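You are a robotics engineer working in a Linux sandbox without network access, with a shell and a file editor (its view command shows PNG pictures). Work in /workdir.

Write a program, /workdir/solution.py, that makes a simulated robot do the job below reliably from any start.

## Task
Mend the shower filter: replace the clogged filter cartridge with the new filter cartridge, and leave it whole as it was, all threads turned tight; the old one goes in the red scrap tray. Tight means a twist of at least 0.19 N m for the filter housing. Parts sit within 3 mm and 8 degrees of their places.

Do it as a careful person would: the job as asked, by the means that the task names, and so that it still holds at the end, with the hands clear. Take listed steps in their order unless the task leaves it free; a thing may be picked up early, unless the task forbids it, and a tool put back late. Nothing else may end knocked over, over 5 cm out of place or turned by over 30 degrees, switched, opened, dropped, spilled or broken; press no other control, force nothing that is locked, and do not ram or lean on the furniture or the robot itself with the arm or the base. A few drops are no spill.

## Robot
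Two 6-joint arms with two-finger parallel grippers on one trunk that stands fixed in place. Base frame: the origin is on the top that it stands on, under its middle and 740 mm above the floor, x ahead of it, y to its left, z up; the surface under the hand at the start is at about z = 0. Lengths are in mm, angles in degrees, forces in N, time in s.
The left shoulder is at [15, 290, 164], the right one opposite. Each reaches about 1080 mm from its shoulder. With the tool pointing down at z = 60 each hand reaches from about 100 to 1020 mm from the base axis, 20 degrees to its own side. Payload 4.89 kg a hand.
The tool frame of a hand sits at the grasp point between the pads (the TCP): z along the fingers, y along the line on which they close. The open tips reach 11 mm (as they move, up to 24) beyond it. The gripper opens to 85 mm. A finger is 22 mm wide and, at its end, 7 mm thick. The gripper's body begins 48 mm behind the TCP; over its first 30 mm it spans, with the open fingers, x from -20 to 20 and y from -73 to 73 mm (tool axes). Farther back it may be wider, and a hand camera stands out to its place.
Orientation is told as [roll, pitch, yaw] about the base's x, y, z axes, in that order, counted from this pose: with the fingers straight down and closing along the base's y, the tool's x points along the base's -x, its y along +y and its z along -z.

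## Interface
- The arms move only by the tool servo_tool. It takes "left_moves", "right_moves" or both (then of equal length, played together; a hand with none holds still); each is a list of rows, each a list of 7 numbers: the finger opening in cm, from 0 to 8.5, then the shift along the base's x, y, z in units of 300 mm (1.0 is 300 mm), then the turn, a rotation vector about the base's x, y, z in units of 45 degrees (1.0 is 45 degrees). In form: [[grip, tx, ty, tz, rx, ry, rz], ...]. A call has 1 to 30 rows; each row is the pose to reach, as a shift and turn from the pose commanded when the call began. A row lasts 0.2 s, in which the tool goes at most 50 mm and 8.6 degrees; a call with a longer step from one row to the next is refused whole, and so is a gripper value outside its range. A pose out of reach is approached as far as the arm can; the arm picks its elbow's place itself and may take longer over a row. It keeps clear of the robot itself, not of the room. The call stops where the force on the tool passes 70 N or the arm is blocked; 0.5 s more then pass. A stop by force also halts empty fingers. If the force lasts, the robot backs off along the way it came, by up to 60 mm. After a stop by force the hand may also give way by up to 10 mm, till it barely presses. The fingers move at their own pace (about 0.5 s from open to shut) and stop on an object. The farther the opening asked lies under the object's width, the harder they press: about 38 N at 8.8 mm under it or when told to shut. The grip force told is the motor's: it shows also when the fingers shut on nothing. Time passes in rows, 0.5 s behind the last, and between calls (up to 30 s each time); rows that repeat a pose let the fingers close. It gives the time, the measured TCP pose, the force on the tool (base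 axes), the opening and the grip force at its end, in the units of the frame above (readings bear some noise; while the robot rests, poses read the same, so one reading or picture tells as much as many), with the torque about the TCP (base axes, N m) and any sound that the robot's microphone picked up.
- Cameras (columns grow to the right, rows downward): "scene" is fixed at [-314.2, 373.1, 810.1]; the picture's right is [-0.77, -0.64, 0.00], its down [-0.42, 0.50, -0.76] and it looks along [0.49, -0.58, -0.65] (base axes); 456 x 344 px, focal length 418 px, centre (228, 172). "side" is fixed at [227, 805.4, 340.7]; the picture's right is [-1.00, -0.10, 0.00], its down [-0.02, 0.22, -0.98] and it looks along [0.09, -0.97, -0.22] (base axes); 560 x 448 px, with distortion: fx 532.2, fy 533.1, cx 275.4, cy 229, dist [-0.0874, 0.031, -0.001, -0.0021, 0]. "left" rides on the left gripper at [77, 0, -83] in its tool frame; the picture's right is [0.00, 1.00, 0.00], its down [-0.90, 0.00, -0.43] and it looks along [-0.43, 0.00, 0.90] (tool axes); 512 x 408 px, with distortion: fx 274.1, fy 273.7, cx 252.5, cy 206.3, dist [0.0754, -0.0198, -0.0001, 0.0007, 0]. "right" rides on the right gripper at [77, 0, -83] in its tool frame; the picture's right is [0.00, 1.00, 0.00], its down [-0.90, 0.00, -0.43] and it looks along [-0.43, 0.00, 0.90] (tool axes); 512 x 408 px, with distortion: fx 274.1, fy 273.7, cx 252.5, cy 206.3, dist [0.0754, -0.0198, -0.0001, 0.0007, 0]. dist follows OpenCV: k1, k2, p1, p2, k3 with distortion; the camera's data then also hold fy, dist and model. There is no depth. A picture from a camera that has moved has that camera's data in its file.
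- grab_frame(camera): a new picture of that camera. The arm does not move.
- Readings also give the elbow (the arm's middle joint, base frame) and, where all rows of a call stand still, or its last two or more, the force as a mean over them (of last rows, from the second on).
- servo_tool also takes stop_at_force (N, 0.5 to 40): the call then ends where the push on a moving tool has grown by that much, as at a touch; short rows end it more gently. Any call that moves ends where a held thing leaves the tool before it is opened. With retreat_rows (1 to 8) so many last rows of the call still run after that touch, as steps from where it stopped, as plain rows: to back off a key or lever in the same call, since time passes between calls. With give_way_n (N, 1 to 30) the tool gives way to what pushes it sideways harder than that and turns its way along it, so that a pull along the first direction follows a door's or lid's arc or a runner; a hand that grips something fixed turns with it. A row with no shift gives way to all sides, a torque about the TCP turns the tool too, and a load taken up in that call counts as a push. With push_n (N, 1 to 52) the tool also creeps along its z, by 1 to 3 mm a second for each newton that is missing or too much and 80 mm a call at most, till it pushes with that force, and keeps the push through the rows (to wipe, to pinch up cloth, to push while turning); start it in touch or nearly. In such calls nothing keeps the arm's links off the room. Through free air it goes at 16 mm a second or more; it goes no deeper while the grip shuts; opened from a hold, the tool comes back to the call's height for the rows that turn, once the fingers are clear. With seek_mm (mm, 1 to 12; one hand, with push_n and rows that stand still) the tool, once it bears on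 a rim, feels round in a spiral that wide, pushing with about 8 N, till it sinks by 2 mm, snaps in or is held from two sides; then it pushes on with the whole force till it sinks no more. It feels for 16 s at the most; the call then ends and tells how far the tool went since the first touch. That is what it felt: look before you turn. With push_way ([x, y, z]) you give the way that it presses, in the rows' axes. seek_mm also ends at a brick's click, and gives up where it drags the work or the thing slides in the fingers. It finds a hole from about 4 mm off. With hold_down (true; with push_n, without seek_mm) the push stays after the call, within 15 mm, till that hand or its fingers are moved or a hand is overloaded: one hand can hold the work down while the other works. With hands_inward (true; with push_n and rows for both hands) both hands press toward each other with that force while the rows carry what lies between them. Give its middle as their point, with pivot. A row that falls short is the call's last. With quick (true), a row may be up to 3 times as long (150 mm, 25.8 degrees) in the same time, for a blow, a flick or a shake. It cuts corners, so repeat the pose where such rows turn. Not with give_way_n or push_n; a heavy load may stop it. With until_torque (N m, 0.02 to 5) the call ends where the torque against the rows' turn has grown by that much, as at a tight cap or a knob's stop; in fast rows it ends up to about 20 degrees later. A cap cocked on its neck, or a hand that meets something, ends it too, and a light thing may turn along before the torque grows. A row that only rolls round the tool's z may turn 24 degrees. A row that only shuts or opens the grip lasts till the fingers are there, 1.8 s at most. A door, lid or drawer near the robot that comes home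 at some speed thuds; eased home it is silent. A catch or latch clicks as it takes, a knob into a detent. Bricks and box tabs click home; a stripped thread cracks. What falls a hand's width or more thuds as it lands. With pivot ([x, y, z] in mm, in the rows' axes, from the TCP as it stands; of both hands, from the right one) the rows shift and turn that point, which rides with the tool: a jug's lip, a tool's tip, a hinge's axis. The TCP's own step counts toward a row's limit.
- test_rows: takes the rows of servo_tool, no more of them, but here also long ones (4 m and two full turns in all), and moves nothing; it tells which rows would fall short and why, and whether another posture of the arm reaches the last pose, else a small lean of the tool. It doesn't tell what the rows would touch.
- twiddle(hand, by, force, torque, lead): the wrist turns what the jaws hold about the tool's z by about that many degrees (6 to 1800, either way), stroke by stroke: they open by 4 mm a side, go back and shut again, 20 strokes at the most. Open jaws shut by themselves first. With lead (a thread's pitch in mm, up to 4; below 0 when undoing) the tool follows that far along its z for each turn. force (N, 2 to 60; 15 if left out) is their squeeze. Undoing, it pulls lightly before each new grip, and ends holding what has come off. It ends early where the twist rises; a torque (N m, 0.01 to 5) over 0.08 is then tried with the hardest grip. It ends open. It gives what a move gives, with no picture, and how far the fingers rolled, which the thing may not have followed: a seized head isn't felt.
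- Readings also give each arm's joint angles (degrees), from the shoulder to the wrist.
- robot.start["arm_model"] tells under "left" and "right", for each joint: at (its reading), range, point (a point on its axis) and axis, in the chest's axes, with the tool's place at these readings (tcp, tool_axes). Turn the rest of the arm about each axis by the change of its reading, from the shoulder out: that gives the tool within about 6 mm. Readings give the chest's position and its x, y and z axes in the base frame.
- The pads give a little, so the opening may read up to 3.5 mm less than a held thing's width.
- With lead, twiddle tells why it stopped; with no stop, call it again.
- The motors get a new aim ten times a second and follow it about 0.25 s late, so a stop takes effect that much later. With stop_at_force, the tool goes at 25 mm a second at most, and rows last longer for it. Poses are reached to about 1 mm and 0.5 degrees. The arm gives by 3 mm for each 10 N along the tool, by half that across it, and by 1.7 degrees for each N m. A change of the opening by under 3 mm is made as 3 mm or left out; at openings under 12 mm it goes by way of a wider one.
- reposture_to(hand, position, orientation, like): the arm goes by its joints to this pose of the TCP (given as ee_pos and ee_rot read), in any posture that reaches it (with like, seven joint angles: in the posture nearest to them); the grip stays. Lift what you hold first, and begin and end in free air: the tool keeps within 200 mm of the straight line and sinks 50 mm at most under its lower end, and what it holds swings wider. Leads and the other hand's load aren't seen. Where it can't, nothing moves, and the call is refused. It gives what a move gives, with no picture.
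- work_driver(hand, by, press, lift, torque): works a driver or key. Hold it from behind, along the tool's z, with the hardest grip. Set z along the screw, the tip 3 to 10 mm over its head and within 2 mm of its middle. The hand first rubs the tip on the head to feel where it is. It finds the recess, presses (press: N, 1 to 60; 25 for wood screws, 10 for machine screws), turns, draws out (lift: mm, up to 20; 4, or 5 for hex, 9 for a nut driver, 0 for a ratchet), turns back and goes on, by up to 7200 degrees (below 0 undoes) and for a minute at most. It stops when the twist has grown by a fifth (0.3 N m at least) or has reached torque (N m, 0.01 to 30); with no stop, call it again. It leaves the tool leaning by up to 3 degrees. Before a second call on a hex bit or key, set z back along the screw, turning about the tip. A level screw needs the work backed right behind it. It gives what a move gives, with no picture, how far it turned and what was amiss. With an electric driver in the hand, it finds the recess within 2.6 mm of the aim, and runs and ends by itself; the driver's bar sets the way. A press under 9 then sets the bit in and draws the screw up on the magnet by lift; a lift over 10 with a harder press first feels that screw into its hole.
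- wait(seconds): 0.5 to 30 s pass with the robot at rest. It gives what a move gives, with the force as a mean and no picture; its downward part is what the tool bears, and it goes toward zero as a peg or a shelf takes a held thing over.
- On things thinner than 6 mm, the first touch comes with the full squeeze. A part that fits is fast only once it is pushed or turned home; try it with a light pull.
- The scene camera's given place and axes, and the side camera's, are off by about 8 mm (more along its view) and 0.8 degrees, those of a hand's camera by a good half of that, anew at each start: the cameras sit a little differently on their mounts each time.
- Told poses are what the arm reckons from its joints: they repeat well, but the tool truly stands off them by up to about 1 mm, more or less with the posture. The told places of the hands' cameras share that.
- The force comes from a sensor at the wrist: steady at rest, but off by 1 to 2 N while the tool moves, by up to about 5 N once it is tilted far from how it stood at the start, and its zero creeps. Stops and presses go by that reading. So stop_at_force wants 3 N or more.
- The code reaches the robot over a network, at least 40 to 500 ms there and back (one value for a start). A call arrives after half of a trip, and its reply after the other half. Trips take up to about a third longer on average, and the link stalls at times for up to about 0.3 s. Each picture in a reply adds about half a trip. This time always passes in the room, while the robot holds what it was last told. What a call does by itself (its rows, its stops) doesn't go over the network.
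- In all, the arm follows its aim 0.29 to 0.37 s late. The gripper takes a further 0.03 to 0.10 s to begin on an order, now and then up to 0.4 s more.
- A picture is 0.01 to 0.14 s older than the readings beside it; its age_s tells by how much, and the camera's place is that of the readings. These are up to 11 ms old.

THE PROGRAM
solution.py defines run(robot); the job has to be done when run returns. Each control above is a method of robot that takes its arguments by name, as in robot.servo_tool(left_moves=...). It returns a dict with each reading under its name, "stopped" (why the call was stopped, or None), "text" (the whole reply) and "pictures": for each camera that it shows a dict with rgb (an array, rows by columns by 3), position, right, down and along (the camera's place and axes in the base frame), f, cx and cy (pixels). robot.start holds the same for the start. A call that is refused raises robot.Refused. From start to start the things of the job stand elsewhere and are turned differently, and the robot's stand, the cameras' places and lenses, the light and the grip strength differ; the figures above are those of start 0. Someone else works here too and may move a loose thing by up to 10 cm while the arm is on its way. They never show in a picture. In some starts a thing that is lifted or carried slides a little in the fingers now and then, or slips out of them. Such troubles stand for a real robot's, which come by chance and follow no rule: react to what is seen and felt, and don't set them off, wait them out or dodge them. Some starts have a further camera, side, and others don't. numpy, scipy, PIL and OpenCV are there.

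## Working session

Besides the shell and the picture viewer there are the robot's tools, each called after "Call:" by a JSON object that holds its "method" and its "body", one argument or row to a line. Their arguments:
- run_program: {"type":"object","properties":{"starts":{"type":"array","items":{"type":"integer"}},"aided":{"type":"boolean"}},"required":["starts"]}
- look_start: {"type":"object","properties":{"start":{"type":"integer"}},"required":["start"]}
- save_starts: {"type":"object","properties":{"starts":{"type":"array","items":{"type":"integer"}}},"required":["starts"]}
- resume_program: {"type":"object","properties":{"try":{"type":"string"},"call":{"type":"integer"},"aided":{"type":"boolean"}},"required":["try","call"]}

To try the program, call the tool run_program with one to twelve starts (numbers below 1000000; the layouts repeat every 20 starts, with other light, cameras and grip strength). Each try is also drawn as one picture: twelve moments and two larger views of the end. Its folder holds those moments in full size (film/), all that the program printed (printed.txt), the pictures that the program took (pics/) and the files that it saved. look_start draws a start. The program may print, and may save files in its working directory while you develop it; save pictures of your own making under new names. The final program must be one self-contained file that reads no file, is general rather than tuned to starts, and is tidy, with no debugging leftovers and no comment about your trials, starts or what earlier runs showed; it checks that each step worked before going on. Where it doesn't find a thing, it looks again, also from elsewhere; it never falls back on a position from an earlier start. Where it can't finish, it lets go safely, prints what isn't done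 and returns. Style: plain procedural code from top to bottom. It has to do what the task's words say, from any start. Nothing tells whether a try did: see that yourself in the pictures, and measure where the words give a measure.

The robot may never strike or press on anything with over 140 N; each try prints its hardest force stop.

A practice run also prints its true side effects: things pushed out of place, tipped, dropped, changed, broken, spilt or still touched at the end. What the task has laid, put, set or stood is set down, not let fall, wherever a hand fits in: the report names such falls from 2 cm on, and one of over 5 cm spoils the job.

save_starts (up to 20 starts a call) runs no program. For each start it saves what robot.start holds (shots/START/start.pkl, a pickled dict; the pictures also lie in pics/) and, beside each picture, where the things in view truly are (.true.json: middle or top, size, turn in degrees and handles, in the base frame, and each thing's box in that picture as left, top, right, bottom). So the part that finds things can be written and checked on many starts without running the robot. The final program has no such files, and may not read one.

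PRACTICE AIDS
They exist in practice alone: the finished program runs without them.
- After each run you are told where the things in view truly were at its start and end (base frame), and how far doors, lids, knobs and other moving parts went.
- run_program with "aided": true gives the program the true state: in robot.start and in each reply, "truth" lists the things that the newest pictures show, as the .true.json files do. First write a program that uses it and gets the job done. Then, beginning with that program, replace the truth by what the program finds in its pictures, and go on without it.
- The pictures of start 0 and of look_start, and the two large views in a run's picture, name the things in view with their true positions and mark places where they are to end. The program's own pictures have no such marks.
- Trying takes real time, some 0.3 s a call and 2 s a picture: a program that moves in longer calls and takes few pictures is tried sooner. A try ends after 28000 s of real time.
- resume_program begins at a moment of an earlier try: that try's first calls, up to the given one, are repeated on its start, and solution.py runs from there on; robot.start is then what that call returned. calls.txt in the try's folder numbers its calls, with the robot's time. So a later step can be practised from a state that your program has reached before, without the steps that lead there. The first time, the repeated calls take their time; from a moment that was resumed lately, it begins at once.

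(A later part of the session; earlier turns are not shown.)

View /workdir/pics/m.png

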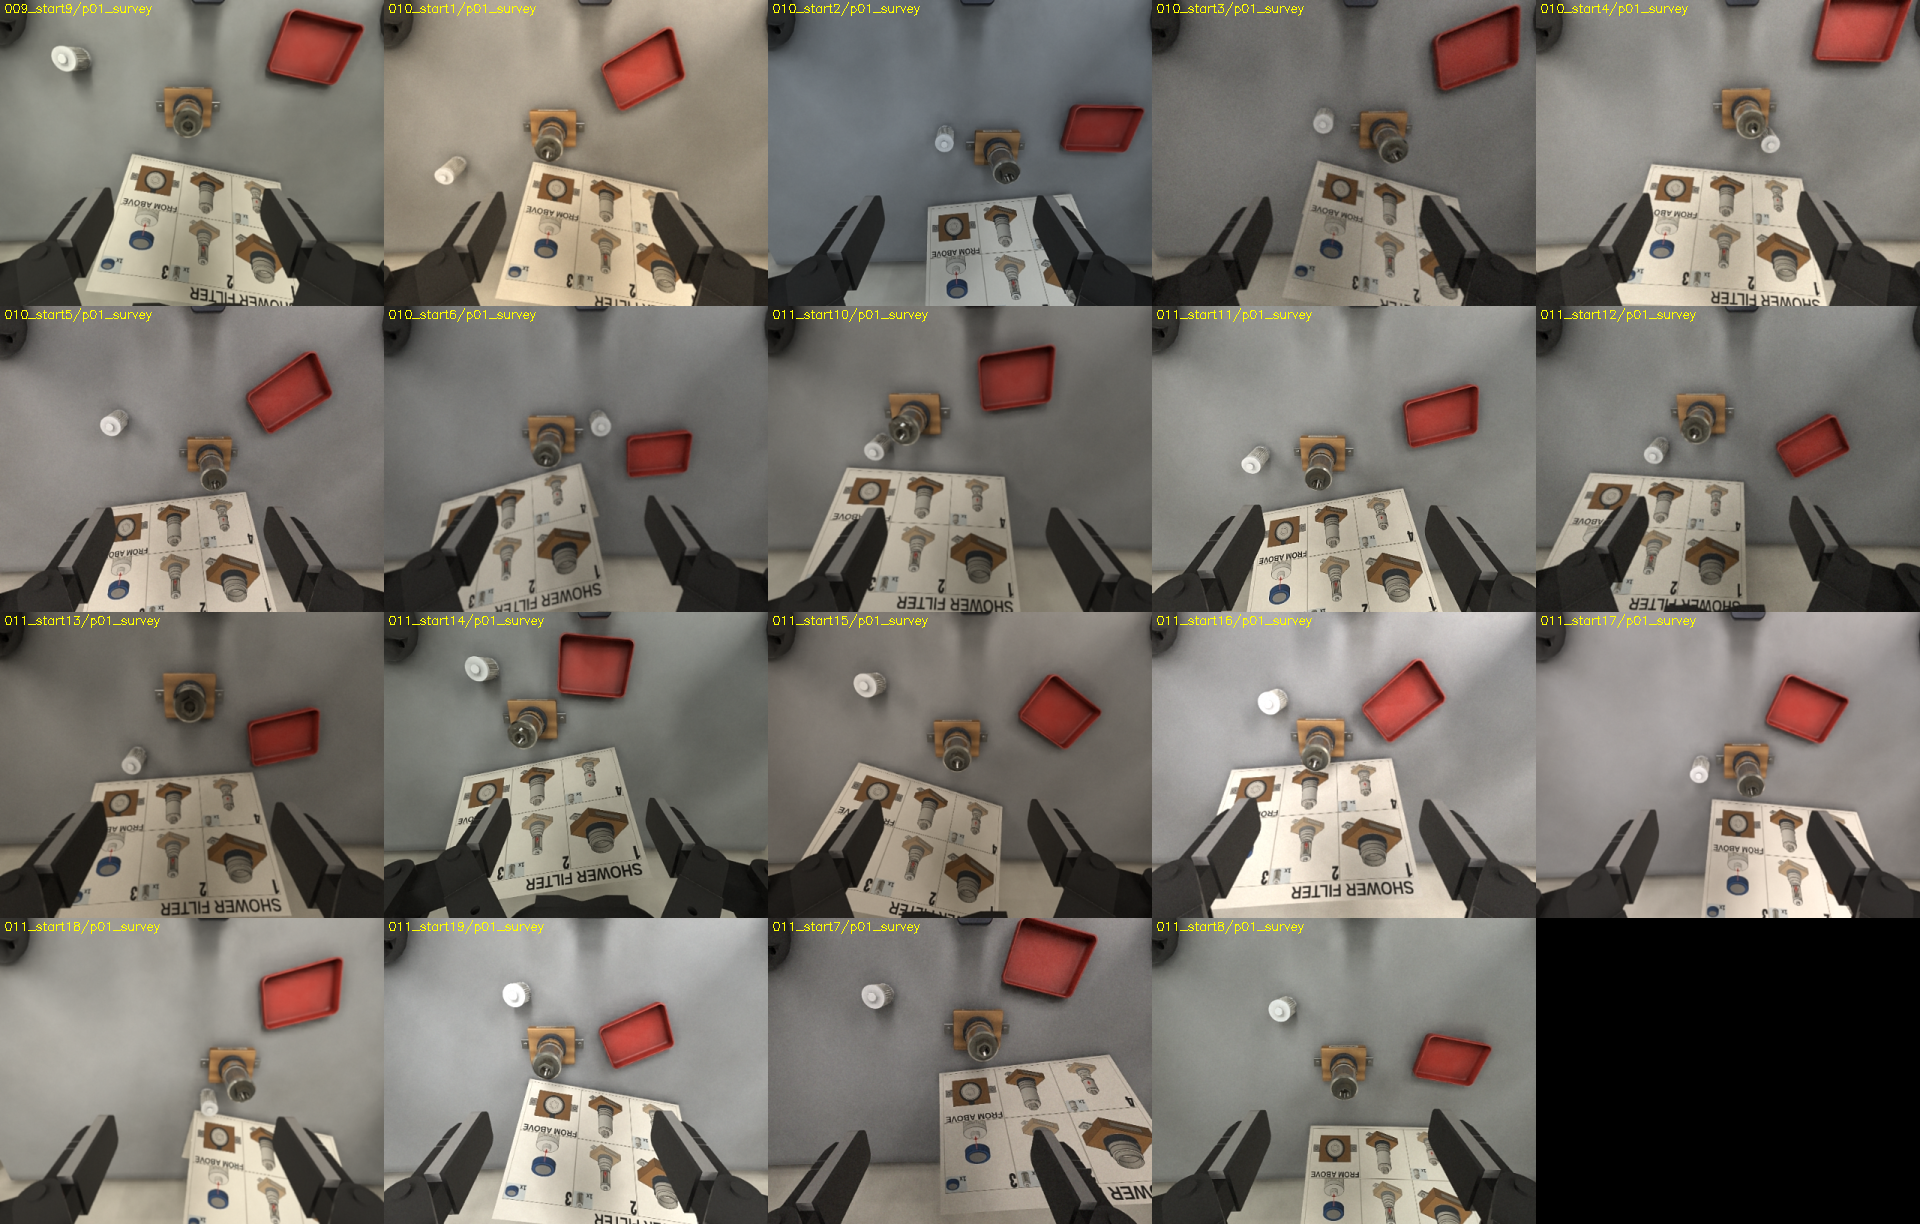

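```bash
cd /workdir && ls && ls dev runs && cat dev/aided.py
```

```text
dev
pics
runs
shots
solution.py
start0
dev:
aided.py
base.py
cam.py
mont.py
pm.py

runs:
002_start0
003_start0
004_start0
005_start0
006_start0
007_start0
008_start9
009_start9
010_start1
010_start2
010_start3
010_start4
010_start5
010_start6
011_start10
011_start11
011_start12
011_start13
011_start14
011_start15
011_start16
011_start17
011_start18
011_start19
011_start7
011_start8
import numpy as np, cv2, pickle
from scipy.spatial.transform import Rotation as Rot
import builtins
LOG=open('log.txt','w')
def print(*a): builtins.print(*a,file=LOG,flush=True)
SIDE={'left':1,'right':-1}
S={'grip':{'left':85,'right':85},'n':0,'T':{}}
PARTS={'filter housing':'H','strainer cap':'C','clogged filter cartridge':'O','new filter cartridge':'N','red scrap tray':'T'}
def note(r):
    if 'clock' in r: S['last']=r
    for t in r.get('truth') or []: S['T'][t['name']]=t
    extra=[l for l in r['text'].split('\n') if not l.startswith(('left_','right_','chest','clock','left j','right j','stopped in row','stops so'))]
    if extra and 'clock' in r and not r.get('pictures'): print('   EXTRA',extra)
    return r
def tr(n):
    t=S['T'][n]; return f"{PARTS[n]}{t['centre']}y{t['yaw']}t{t['tilt']}"
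def pos(h): return np.array(S['last'][h+'_ee_pos'],float)
def rot(h): return Rot.from_euler('xyz',S['last'][h+'_ee_rot'],degrees=True)
def yaw_now(h):
    j=S['last'][h+'_joint angles']; a=SIDE[h]*(j[6]-j[0]); y=S['last'][h+'_ee_rot'][2]
    return y+360*round((a-y)/360)
def bearing(h,p):
    d=np.array(p[:2])-[60,420*SIDE[h]]
    return np.degrees(np.arctan2(d[1],d[0])+SIDE[h]*np.arcsin(min(1,133/np.hypot(*d))))
def rows_for(h,pts,step=40,astep=8.3):
    p0,R0=pos(h),rot(h); e=S['last'][h+'_ee_rot']
    a=np.r_[p0,e[0],e[1],yaw_now(h)]; out=[]
    for p,y in pts:
        b=np.r_[p,0,0,y]
        n=int(max(1,np.ceil(np.linalg.norm(b[:3]-a[:3])/step),np.ceil(np.linalg.norm(b[3:]-a[3:])/astep)))
        out+=[a+(b-a)*(i+1)/n for i in range(n)]; a=b
    return out
def send(robot,h,states,hold=0,test=False,**kw):
    states=states+[states[-1]]*hold
    p0,R0=pos(h),rot(h)
    while states:
        ch,states=states[:30],states[30:]
        rows=[]; prev=np.zeros(3)
        for s in ch:
            R=Rot.from_euler('xyz',s[3:],degrees=True)
            v=(R*R0.inv()).as_rotvec(degrees=True); n=np.linalg.norm(v)
            if n>1e-6:
                w=v-360*v/n
                if np.linalg.norm(w-prev)<np.linalg.norm(v-prev): v=w
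            prev=v
            rows.append([S['grip'][h]/10,*map(float,(s[:3]-p0)/300),*map(float,v/45)])
        if test: return robot.test_rows(**{h+'_moves':rows})
        r=note(robot.servo_tool(**{h+'_moves':rows},**kw))
        if r['stopped']:
            if 'as much as was asked' not in r['stopped'] and 'torque grew' not in r['stopped']: print('   STOP',r['stopped'])
            break
        p0,R0=ch[-1][:3],R
    return r
def go(robot,h,p,y=None,step=40,hold=0,**kw):
    return send(robot,h,rows_for(h,[(np.array(p,float),yaw_now(h) if y is None else y)],step),hold,**kw)
def path(robot,h,pts,step=40,hold=1):
    return send(robot,h,rows_for(h,[(np.array(p,float),y) for p,y in pts],step),hold)
def ok(robot,h,pts):
    st=rows_for(h,[(np.array(p,float),y) for p,y in pts],150,60)
    return send(robot,h,st,test=True)['text'].startswith('every row')
def jaws(robot,h,g):
    S['grip'][h]=g
    return note(robot.servo_tool(**{h+'_moves':[[g/10,0,0,0,0,0,0]]}))
def spin(robot,h,deg,dz=0,step=20,**kw):
    n=int(np.ceil(abs(deg)/step)); g=S['grip'][h]/10
    return note(robot.servo_tool(**{h+'_moves':[[g,0,0,dz*(i+1)/n/300,0,0,deg*(i+1)/n/45] for i in range(n)]},**kw))
def st(h):
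    r=S['last']; return f"t={r['clock']} p={r[h+'_ee_pos']} r={r[h+'_ee_rot']} F={r[h+'_wrist_force']} Mz={r[h+'_moment'][2]} op={r[h+'_opening']} gf={r[h+'_grasp_force']}"
def snap(robot,h,tag):
    r=note(robot.grab_frame(camera=h)); p=dict(r['pictures'][h])
    p.update(truth=dict(S['T']),hand=h,tcp=pos(h),rot=S['last'][h+'_ee_rot'],opening=S['last'][h+'_opening'],tag=tag)
    S['n']+=1; pickle.dump(p,open(f"p{S['n']:02d}_{tag}.pkl",'wb'))
def polar(h,a,r,z):
    s=SIDE[h]; t=np.radians(a)
    return np.array([60+r*np.cos(t)+133*np.sin(t),s*(420+r*np.sin(t)-133*np.cos(t)),z])
def park(robot,h):
    p=pos(h); s=SIDE[h]; a0=s*bearing(h,p); y0=yaw_now(h)
    pts=[([p[0],p[1],max(400,p[2])],y0)]
    r0=np.sqrt(np.hypot(p[0]-60,p[1]-420*s)**2-133**2)
    for t in np.linspace(0,1,13)[1:]:
        pts.append((polar(h,a0+(120-a0)*t,r0+(400-r0)*min(1,3*t),400),y0+(s*120-y0)*t))
    path(robot,h,pts,48,0)
def unpark(robot,h):
    s=SIDE[h]
    path(robot,h,[(polar(h,a,400,400),s*a) for a in np.linspace(120,-20,15)[1:]],48,0)
def spheres(p,yaw,op):
    w=op/2
    L=[(0,s*(w+4),12,11) for s in(1,-1)]+[(0,s*(w+10),-10,14) for s in(1,-1)]+[(0,s*(w/2+32),-35,18) for s in(1,-1)]+[(0,s*52,-63,22) for s in(1,-1)]+[(0,0,-95,45),(85,0,-93,32),(0,0,-160,45)]
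    L=np.array(L,float); R=Rot.from_euler('z',yaw,degrees=True).as_matrix()@np.diag([-1,1,-1.])
    return p+L[:,:3]@R.T,L[:,3]
def box(X,c,half,yaw,top):
    d=Rot.from_euler('z',-yaw,degrees=True).apply(X-[c[0],c[1],0])
    q=np.c_[np.abs(d[:,:2])-half,d[:,2]-top]
def cyl(X,c,r,top):
    q=np.c_[np.linalg.norm(X[:,:2]-c[:2],axis=1)-r,X[:,2]-top]
def dist(X,skip=()):
    T=S['T']; A=S['axis']; ds=[box(X,A,[45,70],0,26),cyl(X,np.zeros(2),70,130)]
    if 'filter' not in skip: ds.append(cyl(X,A,30,135))
    if 'tray' not in skip: ds.append(box(X,T['scrap']['top'],[75,55],T['scrap']['yaw'],30))
    for n in PARTS:
        if n in T and n not in skip and n!='red scrap tray' and np.hypot(*(np.array(T[n]['centre'][:2])-A))>20: ds.append(cyl(X,np.array(T[n]['centre']),T[n]['size'][0]/2,T[n]['foot_top_z'][1]))
    L=T['leaflet']; d=Rot.from_euler('z',-L['yaw']-90,degrees=True).apply(X-[*L['centre'][:2],0])
    ds.append(np.maximum((-97-d[:,0])*0.87+d[:,2]*0.5,np.abs(d[:,1])-210))
    return np.min(ds,0)
def yaws(h,p,op,skip):
    b=bearing(h,p); out=[]
    for y in np.arange(-165,166,15)+b:
        X,r=spheres(np.array(p,float),y,op); c=(dist(X,skip)-r).min()
        out.append((min(c,30)-0.02*abs(y-yaw_now(h)),y))
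    return sorted(out,reverse=True)
def pick_yaw(robot,h,p,op,skip):
    for c,y in yaws(h,p,op,skip)[:12]:
        if ok(robot,h,[([p[0],p[1],230],y),(p,y)]): return y
def spot(robot,h,name,z):
    g=np.array([(x,y,10) for x in range(100,520,15) for y in range(-400,400,15)],float)
    c=dist(g,[name]); rb=np.hypot(g[:,0]-60,g[:,1]-420*SIDE[h])
    sc=np.minimum(c,95)-0.1*np.linalg.norm(g[:,:2]-S['axis'],axis=1)-1000*(rb<300)
    p=g[np.argmax(sc)]; p[2]=z
    return p,pick_yaw(robot,h,p,70,[name])
GZ={'filter housing':(76,44,75),'strainer cap':(24,37,62),'clogged filter cartridge':(76,32,66),'new filter cartridge':(76,32,66)}
def where(n):
    t=S['T'][n]; return np.array([t['centre'][0],t['centre'][1],t['foot_top_z'][0]])
def held(h,n): 
    r=S['last']; return r[h+'_opening']>GZ[n][1]+3 or r[h+'_grasp_force']>3
def pick(robot,h,n,y=None):
    gz,shut,op=GZ[n]; k=PARTS[n]
    for a in range(4):
        w=where(n); p=w+[0,0,gz]
        if S['T'][n]['tilt']>20: raise RuntimeError('tipped '+tr(n))
        y=pick_yaw(robot,h,p,op,[n,'filter'] if w[2]>20 else [n])
        if y is None: return False
        S['grip'][h]=85
        c=pos(h); top=max(c[2],200)
        path(robot,h,[([c[0],c[1],top],yaw_now(h)),([p[0],p[1],top],y),([p[0],p[1],p[2]+85],y)]); snap(robot,h,'hover'+k)
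        if np.linalg.norm(where(n)-w)>3: print('   MOVED at hover',w,tr(n)); continue
        S['grip'][h]=op
        go(robot,h,p+[0,0,45]); r=go(robot,h,p,step=5,stop_at_force=8,hold=1); snap(robot,h,'at'+k)
        if np.linalg.norm(where(n)-w)>3: print('   MOVED at grasp',w,tr(n)); go(robot,h,p+[0,0,85]); continue
        jaws(robot,h,shut); print('  grip',st(h),tr(n))
        return True
def carry(robot,h,n,p,y,top):
    c=pos(h)
    go(robot,h,[c[0],c[1],c[2]+30],step=8); print('  lift',st(h),tr(n))
    r=go(robot,h,[c[0],c[1],top],step=25); print('  up  ',st(h),tr(n))
    if not held(h,n): print('   LOST',tr(n)); snap(robot,h,'lostup'); return False
    r=path(robot,h,[([p[0],p[1],top],y),(p,y)],30); snap(robot,h,'held'+PARTS[n]); print('  over',st(h),tr(n))
    if not held(h,n): print('   LOST',tr(n))
    return held(h,n)
def lower(robot,h,n,p):
    d=where(n)[:2]-pos(h)[:2]
    if np.hypot(*d)>1.5 or S['T'][n]['tilt']>2: print('   SLID',d,tr(n))
    q=np.r_[p[:2]-d,pos(h)[2]]; go(robot,h,q)
    r=go(robot,h,[q[0],q[1],p[2]-6],step=3,stop_at_force=4); print('  down',st(h),tr(n))
    if pos(h)[2]>p[2]+2.5 and p[2]>100:
        r=note(robot.servo_tool(**{h+'_moves':[[S['grip'][h]/10,0,0,0,0,0,0]]*8},push_n=8,give_way_n=1)); print('  push',st(h),tr(n))
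    if pos(h)[2]>p[2]+2.5 and p[2]>100:
        r=note(robot.servo_tool(**{h+'_moves':[[S['grip'][h]/10,0,0,0,0,0,0]]*3},push_n=8,seek_mm=4)); print('  seek',st(h),tr(n))
def release(robot,h,n):
    jaws(robot,h,GZ[n][2]); c=pos(h); go(robot,h,c+[0,0,85],hold=1); snap(robot,h,'left'+PARTS[n]); print('  left',tr(n))
def views(robot,h):
    A=S['axis']; b=bearing(h,A)
    for y,z,d in ((-90,330,0),(0,230,25),(90,330,30),(180,230,0)) if h=='right' else ((90,330,0),(0,230,25),(-90,330,30),(-180,230,0)):
        p=[A[0]+d*np.cos(np.radians(y)),A[1]+d*np.sin(np.radians(y)),z]
        go(robot,h,p,y,hold=1); snap(robot,h,'cal')
def run(robot):
    note(robot.start); h='right'
    H,C,O,N=list(PARTS)[:4]
    A=S['axis']=where(H)[:2]
    park(robot,'left'); c=pos(h)
    path(robot,h,[([c[0],c[1],420],0),([220,-30,420],0)],48); snap(robot,h,'survey')
    views(robot,h)
    y0=bearing(h,A)-150
    go(robot,h,[*A,200],y0); go(robot,h,[*A,138],y0,step=15,hold=1); snap(robot,h,'atH0')
    for k in range(7):
        jaws(robot,h,44); z=pos(h)[2]
        spin(robot,h,300,push_n=4,push_way=[0,0,1]); print(' undo',st(h),tr(H))
        if not go(robot,h,pos(h)+[0,0,6],step=2,stop_at_force=6)['stopped']: break
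        jaws(robot,h,70); spin(robot,h,-300,step=23)
    for n in (H,C,O):
        for a in range(3):
            print(n)
            if n!=H or a: pick(robot,h,n)
            gz=GZ[n][0]
            if n==O:
                t=np.array(S['T']['scrap']['top']); p=np.r_[t[:2],4+gz]; y=pick_yaw(robot,h,p,66,[n,'tray']); print(' tray yaw',y)
            else: p,y=spot(robot,h,n,gz)
            if carry(robot,h,n,p+[0,0,15],y,{H:230,C:175,O:200}[n]):
                lower(robot,h,n,p); release(robot,h,n); break
            jaws(robot,h,85); go(robot,h,[*pos(h)[:2],250]); snap(robot,h,'lost'); note(robot.grab_frame(camera='scene')); print(tr(n))
        if n==H: go(robot,h,[*pos(h)[:2],230])
    for n,zb,zr in ((N,50,74),(C,122,130),(H,71,135)):
        for a in range(3):
            print(n); gz=GZ[n][0]
            if not pick(robot,h,n):
                print(' other hand'); park(robot,h); h='left'; unpark(robot,h); go(robot,h,[*A,400]); views(robot,h); pick(robot,h,n)
            y=yaw_now(h) if n!=H else bearing(h,A)+150
            y=np.clip(y,bearing(h,A)-160,bearing(h,A)+160)
            if carry(robot,h,n,np.r_[A,zr+gz+10],y,{H:230,C:175,N:200}[n]):
                lower(robot,h,n,np.r_[A,zb+gz])
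                if n!=H: release(robot,h,n)
                break
            jaws(robot,h,85); go(robot,h,[*pos(h)[:2],250]); snap(robot,h,'lost'); note(robot.grab_frame(camera='scene')); print(tr(n))
        if h=='left': park(robot,h); h='right'; unpark(robot,h)
    for k in range(6):
        if k<3: r=spin(robot,h,-300,push_n=4,until_torque=0.2,step=15); print(' screw',st(h),tr(H))
        else:
            for i in range(3):
                r=spin(robot,h,-100,push_n=4,until_torque=0.15,step=3.4); print(' slow',st(h),tr(H))
                if r['stopped']: break
        if r['stopped']: break
        jaws(robot,h,70); spin(robot,h,300,step=23); go(robot,h,[*A,pos(h)[2]]); jaws(robot,h,44)
    for k in range(14):
        r=spin(robot,h,-2,step=1); print(' tight',st(h),tr(H))
        if r[h+'_moment'][2]>0.34: break
    jaws(robot,h,85); go(robot,h,[*A,260],hold=1); snap(robot,h,'end')
    print('END',[tr(n) for n in (H,C,O,N)])
```

```bash
cd /workdir && cat dev/cam.py dev/pm.py dev/mont.py && ls runs/011_start10 | head -80 && cat shots/0/pics/*right*.true.json 2>/dev/null | head -80; ls shots/0 shots/0/pics
```

```text
import numpy as np, cv2, pickle, json
def project(p, X):
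    X=np.asarray(X,float)-p['position']
    z=X@p['along']; x=X@p['right']/z; y=X@p['down']/z
    k1,k2,p1,p2,k3=p.get('dist',np.zeros(5))
    r2=x*x+y*y; k=1+r2*(k1+r2*(k2+r2*k3))
    u=x*k+2*p1*x*y+p2*(r2+2*x*x); v=y*k+p1*(r2+2*y*y)+2*p2*x*y
    return np.stack([p['cx']+p['f']*u,p['cy']+p.get('fy',p['f'])*v],-1)
def plane(p,o,a,b,ra,rb,s=5):
    A,B=np.meshgrid(np.arange(ra[0],ra[1],np.sign(ra[1]-ra[0])/s),np.arange(rb[0],rb[1],np.sign(rb[1]-rb[0])/s))
    X=np.array(o,float)+A[...,None]*np.array(a,float)+B[...,None]*np.array(b,float)
    uv=project(p,X).astype(np.float32)
    im=cv2.remap(np.ascontiguousarray(p['rgb'][:,:,::-1]),uv[...,0],uv[...,1],cv2.INTER_CUBIC)
    im=(255*(im/255.)**0.7).astype(np.uint8)
    for t in range(int(min(ra))//10*10,int(max(ra)),10):
        x=int(abs(t-ra[0])*s); cv2.line(im,(x,0),(x,8),(0,255,255)); cv2.putText(im,str(t),(x-8,20),0,0.35,(0,255,255))
    for t in range(int(min(rb))//10*10,int(max(rb)),10):
        y=int(abs(t-rb[0])*s); cv2.line(im,(0,y),(8,y),(0,255,255)); cv2.putText(im,str(t),(10,y+3),0,0.35,(0,255,255))
    return im
def load(f): return pickle.load(open(f,'rb'))
import sys, cv2, numpy as np, pickle
def montage(ims,cols,sc,out,names=None):
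    ims=[cv2.resize(i,None,fx=sc,fy=sc,interpolation=cv2.INTER_CUBIC if sc>1 else cv2.INTER_AREA) for i in ims]
    h=max(i.shape[0] for i in ims); w=max(i.shape[1] for i in ims)
    rows=(len(ims)+cols-1)//cols
    W=np.zeros((rows*h,cols*w,3),np.uint8)
    for k,i in enumerate(ims):
        i=np.ascontiguousarray(i if i.ndim==3 else cv2.cvtColor(i,cv2.COLOR_GRAY2BGR))
        if names: cv2.putText(i,names[k][-34:],(4,12),0,0.4,(0,255,255),1)
        W[(k//cols)*h:(k//cols)*h+i.shape[0],(k%cols)*w:(k%cols)*w+i.shape[1]]=i
    cv2.imwrite(out,W)
if __name__=='__main__':
    fs=sys.argv[3:]
    montage([pickle.load(open(f,'rb'))['rgb'][:,:,::-1] for f in fs],int(sys.argv[1]),float(sys.argv[2]),'pics/m.png',[f[5:-4] for f in fs])
import sys, cv2, numpy as np
out=sys.argv[1]; cols=int(sys.argv[2]); sc=float(sys.argv[3]); fs=sys.argv[4:]
ims=[cv2.imread(f) for f in fs]
ims=[cv2.resize(i,None,fx=sc,fy=sc,interpolation=cv2.INTER_CUBIC if sc>1 else cv2.INTER_AREA) for i in ims]
h=max(i.shape[0] for i in ims); w=max(i.shape[1] for i in ims)
rows=(len(ims)+cols-1)//cols
W=np.zeros((rows*h,cols*w,3),np.uint8)
for k,i in enumerate(ims):
    cv2.putText(i,'/'.join(fs[k].split('/')[1:])[-34:],(4,12),0,0.4,(0,255,255),1)
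    W[(k//cols)*h:(k//cols)*h+i.shape[0],(k%cols)*w:(k%cols)*w+i.shape[1]]=i
cv2.imwrite(out,W)
calls.txt
film
film.png
log.txt
p01_survey.pkl
p02_cal.pkl
p03_cal.pkl
p04_cal.pkl
p05_cal.pkl
p06_atH0.pkl
p07_heldH.pkl
p08_leftH.pkl
p09_hoverC.pkl
p10_atC.pkl
p11_heldC.pkl
p12_leftC.pkl
p13_hoverO.pkl
p14_atO.pkl
p15_heldO.pkl
p16_leftO.pkl
p17_hoverN.pkl
p18_atN.pkl
p19_heldN.pkl
p20_leftN.pkl
p21_hoverC.pkl
p22_atC.pkl
p23_hoverC.pkl
p24_atC.pkl
p25_heldC.pkl
p26_leftC.pkl
p27_hoverH.pkl
p28_atH.pkl
p29_heldH.pkl
p30_end.pkl
pics
printed.txt
solution.py
{"time_s": 0.0, "things": [{"name": "new filter cartridge", "centre": [103.0, -122.0, 40.0], "size": [42.0, 42.0, 80.0], "yaw": 71.0, "tilt": 0, "foot_top_z": [0.0, 80.0]}, {"name": "strainer cap", "centre": [255.0, -80.0, 128.0], "size": [42.0, 42.0, 13.0], "yaw": -90.0, "tilt": 0, "foot_top_z": [122.0, 135.0]}, {"name": "filter housing", "centre": [255.0, -80.0, 110.0], "size": [59.0, 58.0, 96.0], "yaw": -90.0, "tilt": 0, "foot_top_z": [62.0, 158.0]}, {"name": "clogged filter cartridge", "centre": [255.0, -80.0, 90.0], "size": [42.0, 42.0, 80.0], "yaw": -90.0, "tilt": 0, "foot_top_z": [50.0, 130.0]}, {"name": "scrap", "top": [215.0, 130.0, 4.0], "size": [144.0, 104.0], "yaw": -80.0}, {"name": "leaflet", "centre": [447.0, -98.0, 133.0], "size": [420.0, 193.0, 265.0], "yaw": -83.0, "tilt": 0, "foot_top_z": [0.0, 265.0], "box": [428, -8, 521, 107]}, {"name": "red scrap tray", "centre": [215.0, 130.0, 15.0], "size": [150.0, 110.0, 30.0], "yaw": -80.0, "tilt": 0, "foot_top_z": [0.0, 30.0]}]}shots/0:
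pics
start.pkl

shots/0/pics:
000_left.json
000_left.png
000_left.true.json
000_right.json
000_right.png
000_right.true.json
000_scene.json
000_scene.png
000_scene.true.json
000_side.json
000_side.png
000_side.true.json
```

```bash
cd /workdir && python3 dev/pm.py 4 0.9 runs/009_start9/p01* runs/010_start*/p01* runs/011_start{7,8,10,11,12}/p01* && cp pics/m.png pics/m1.png && python3 dev/pm.py 4 0.9 runs/011_start{13,14,15,16,17,18,19}/p01* && cp pics/m.png pics/m2.png
```

```text
(no output)
```

View /workdir/pics/m1.png

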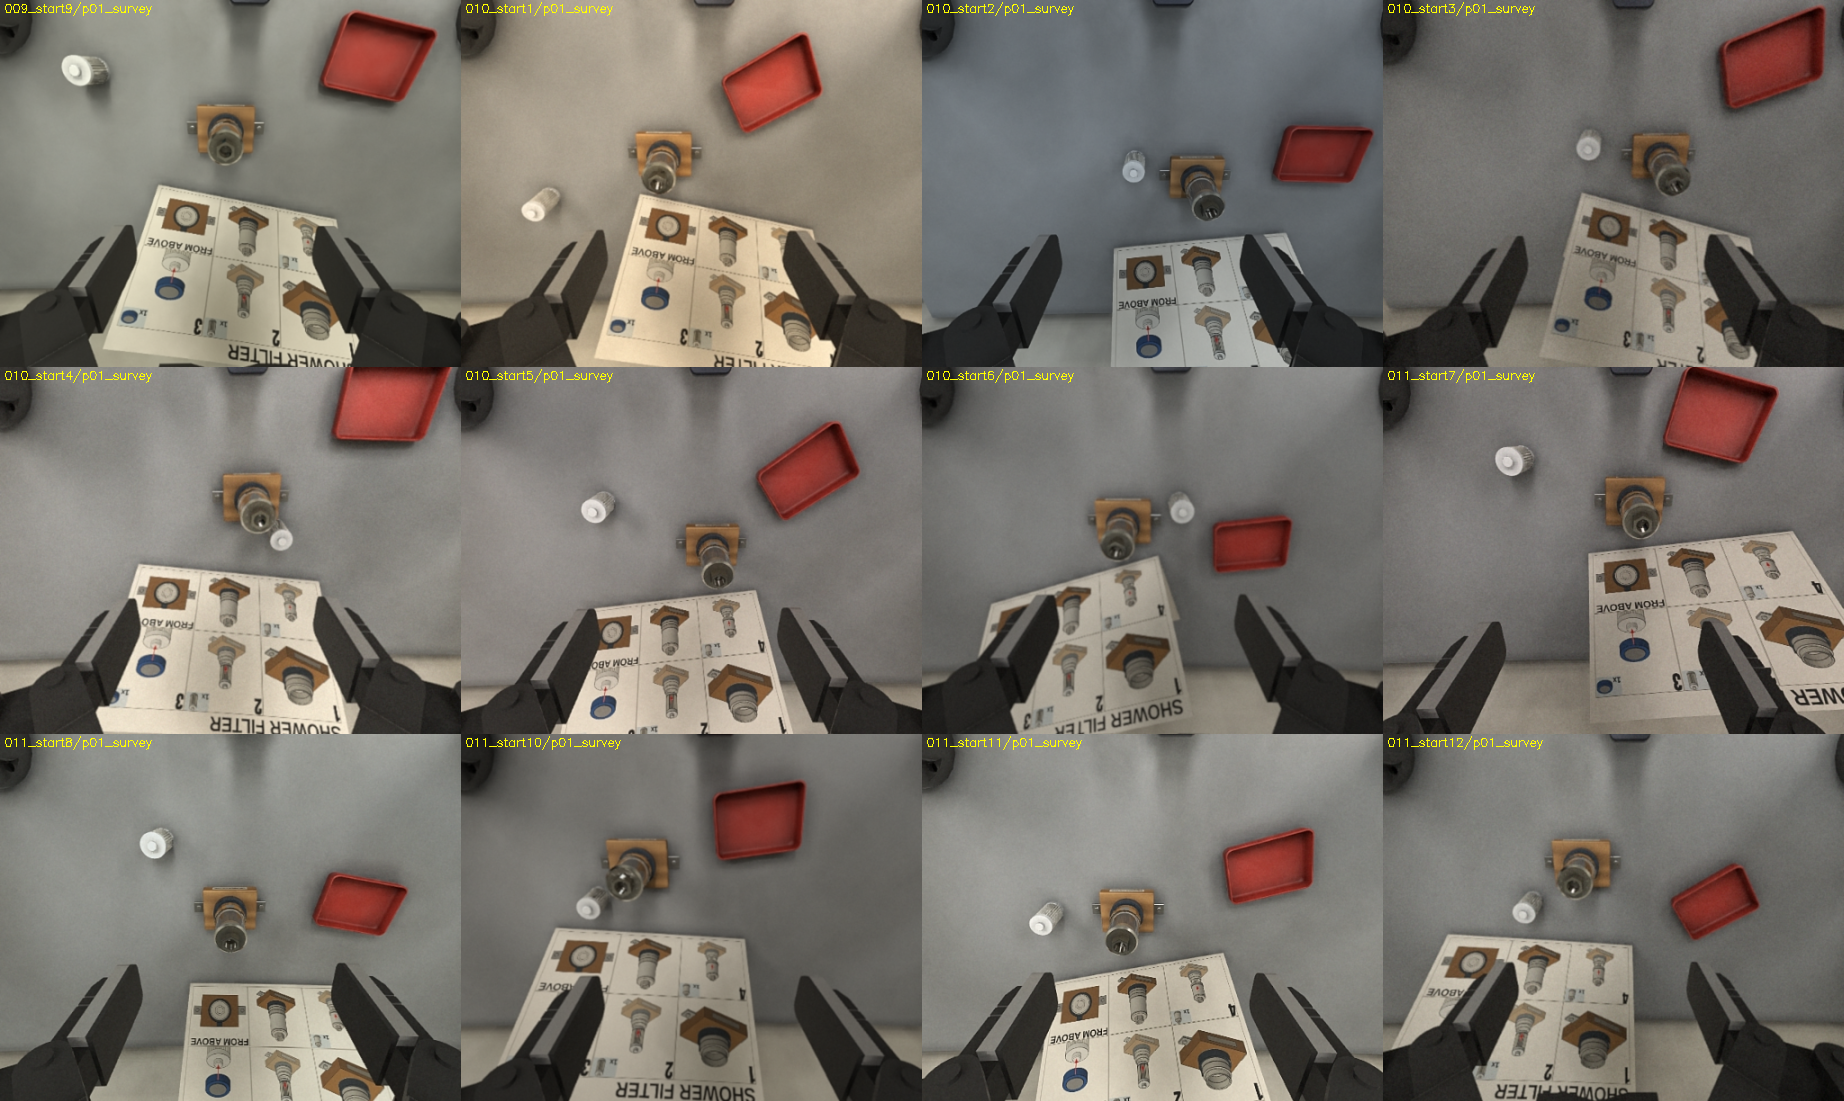

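View /workdir/pics/m2.png

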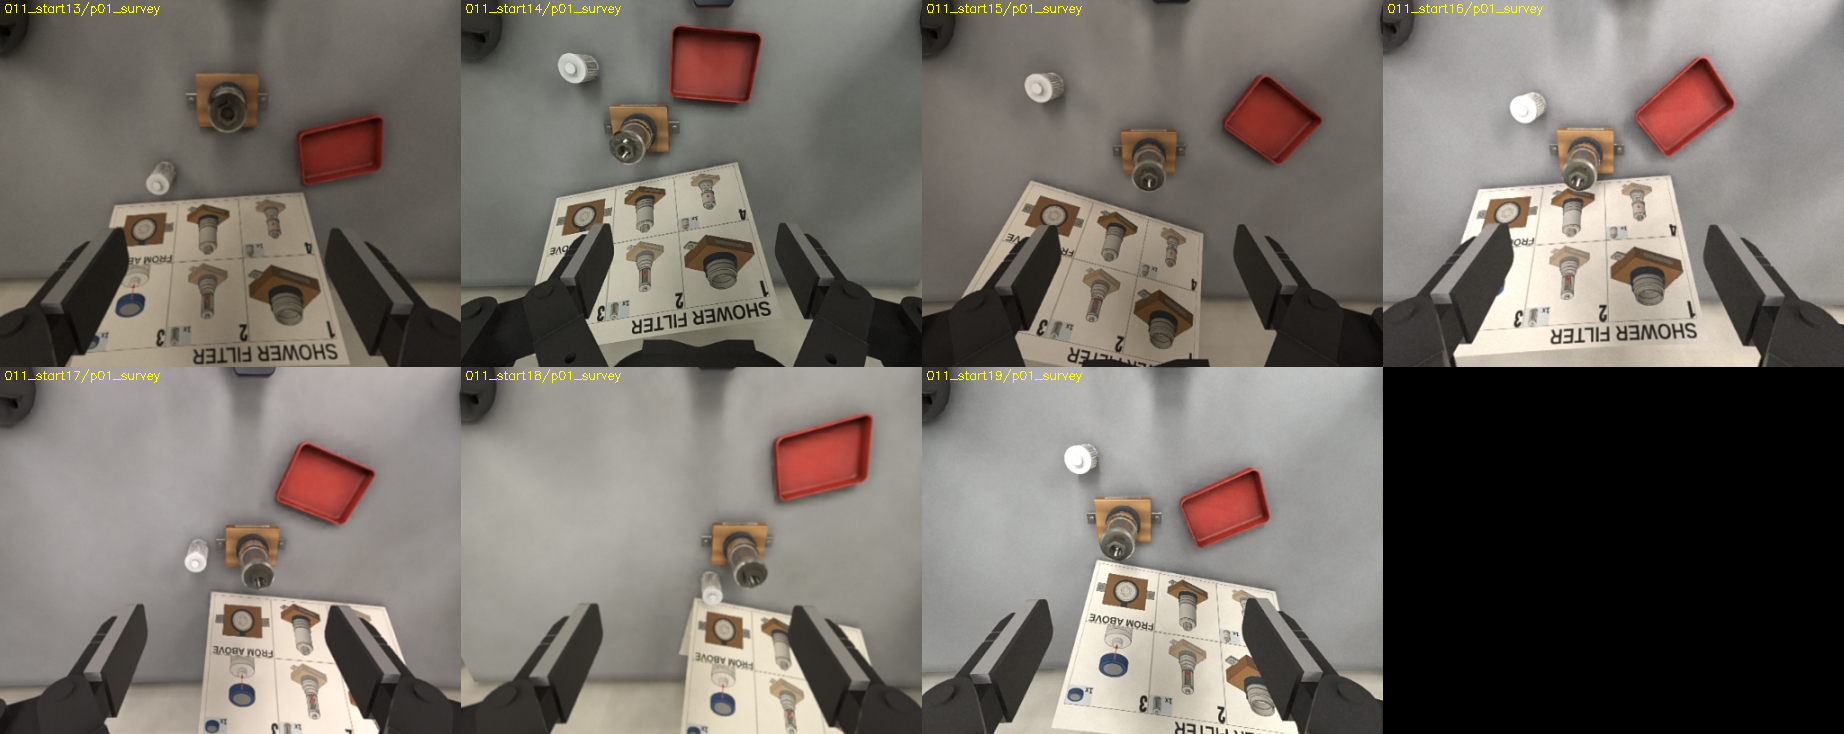

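```bash
cd /workdir && python3 dev/pm.py 4 0.95 runs/011_start13/p0[2-9]* runs/011_start13/p1[0-3]* && cp pics/m.png pics/m1.png && python3 dev/pm.py 4 0.95 runs/011_start13/p1[4-9]* runs/011_start13/p2*  && cp pics/m.png pics/m2.png
```

```text
(no output)
```

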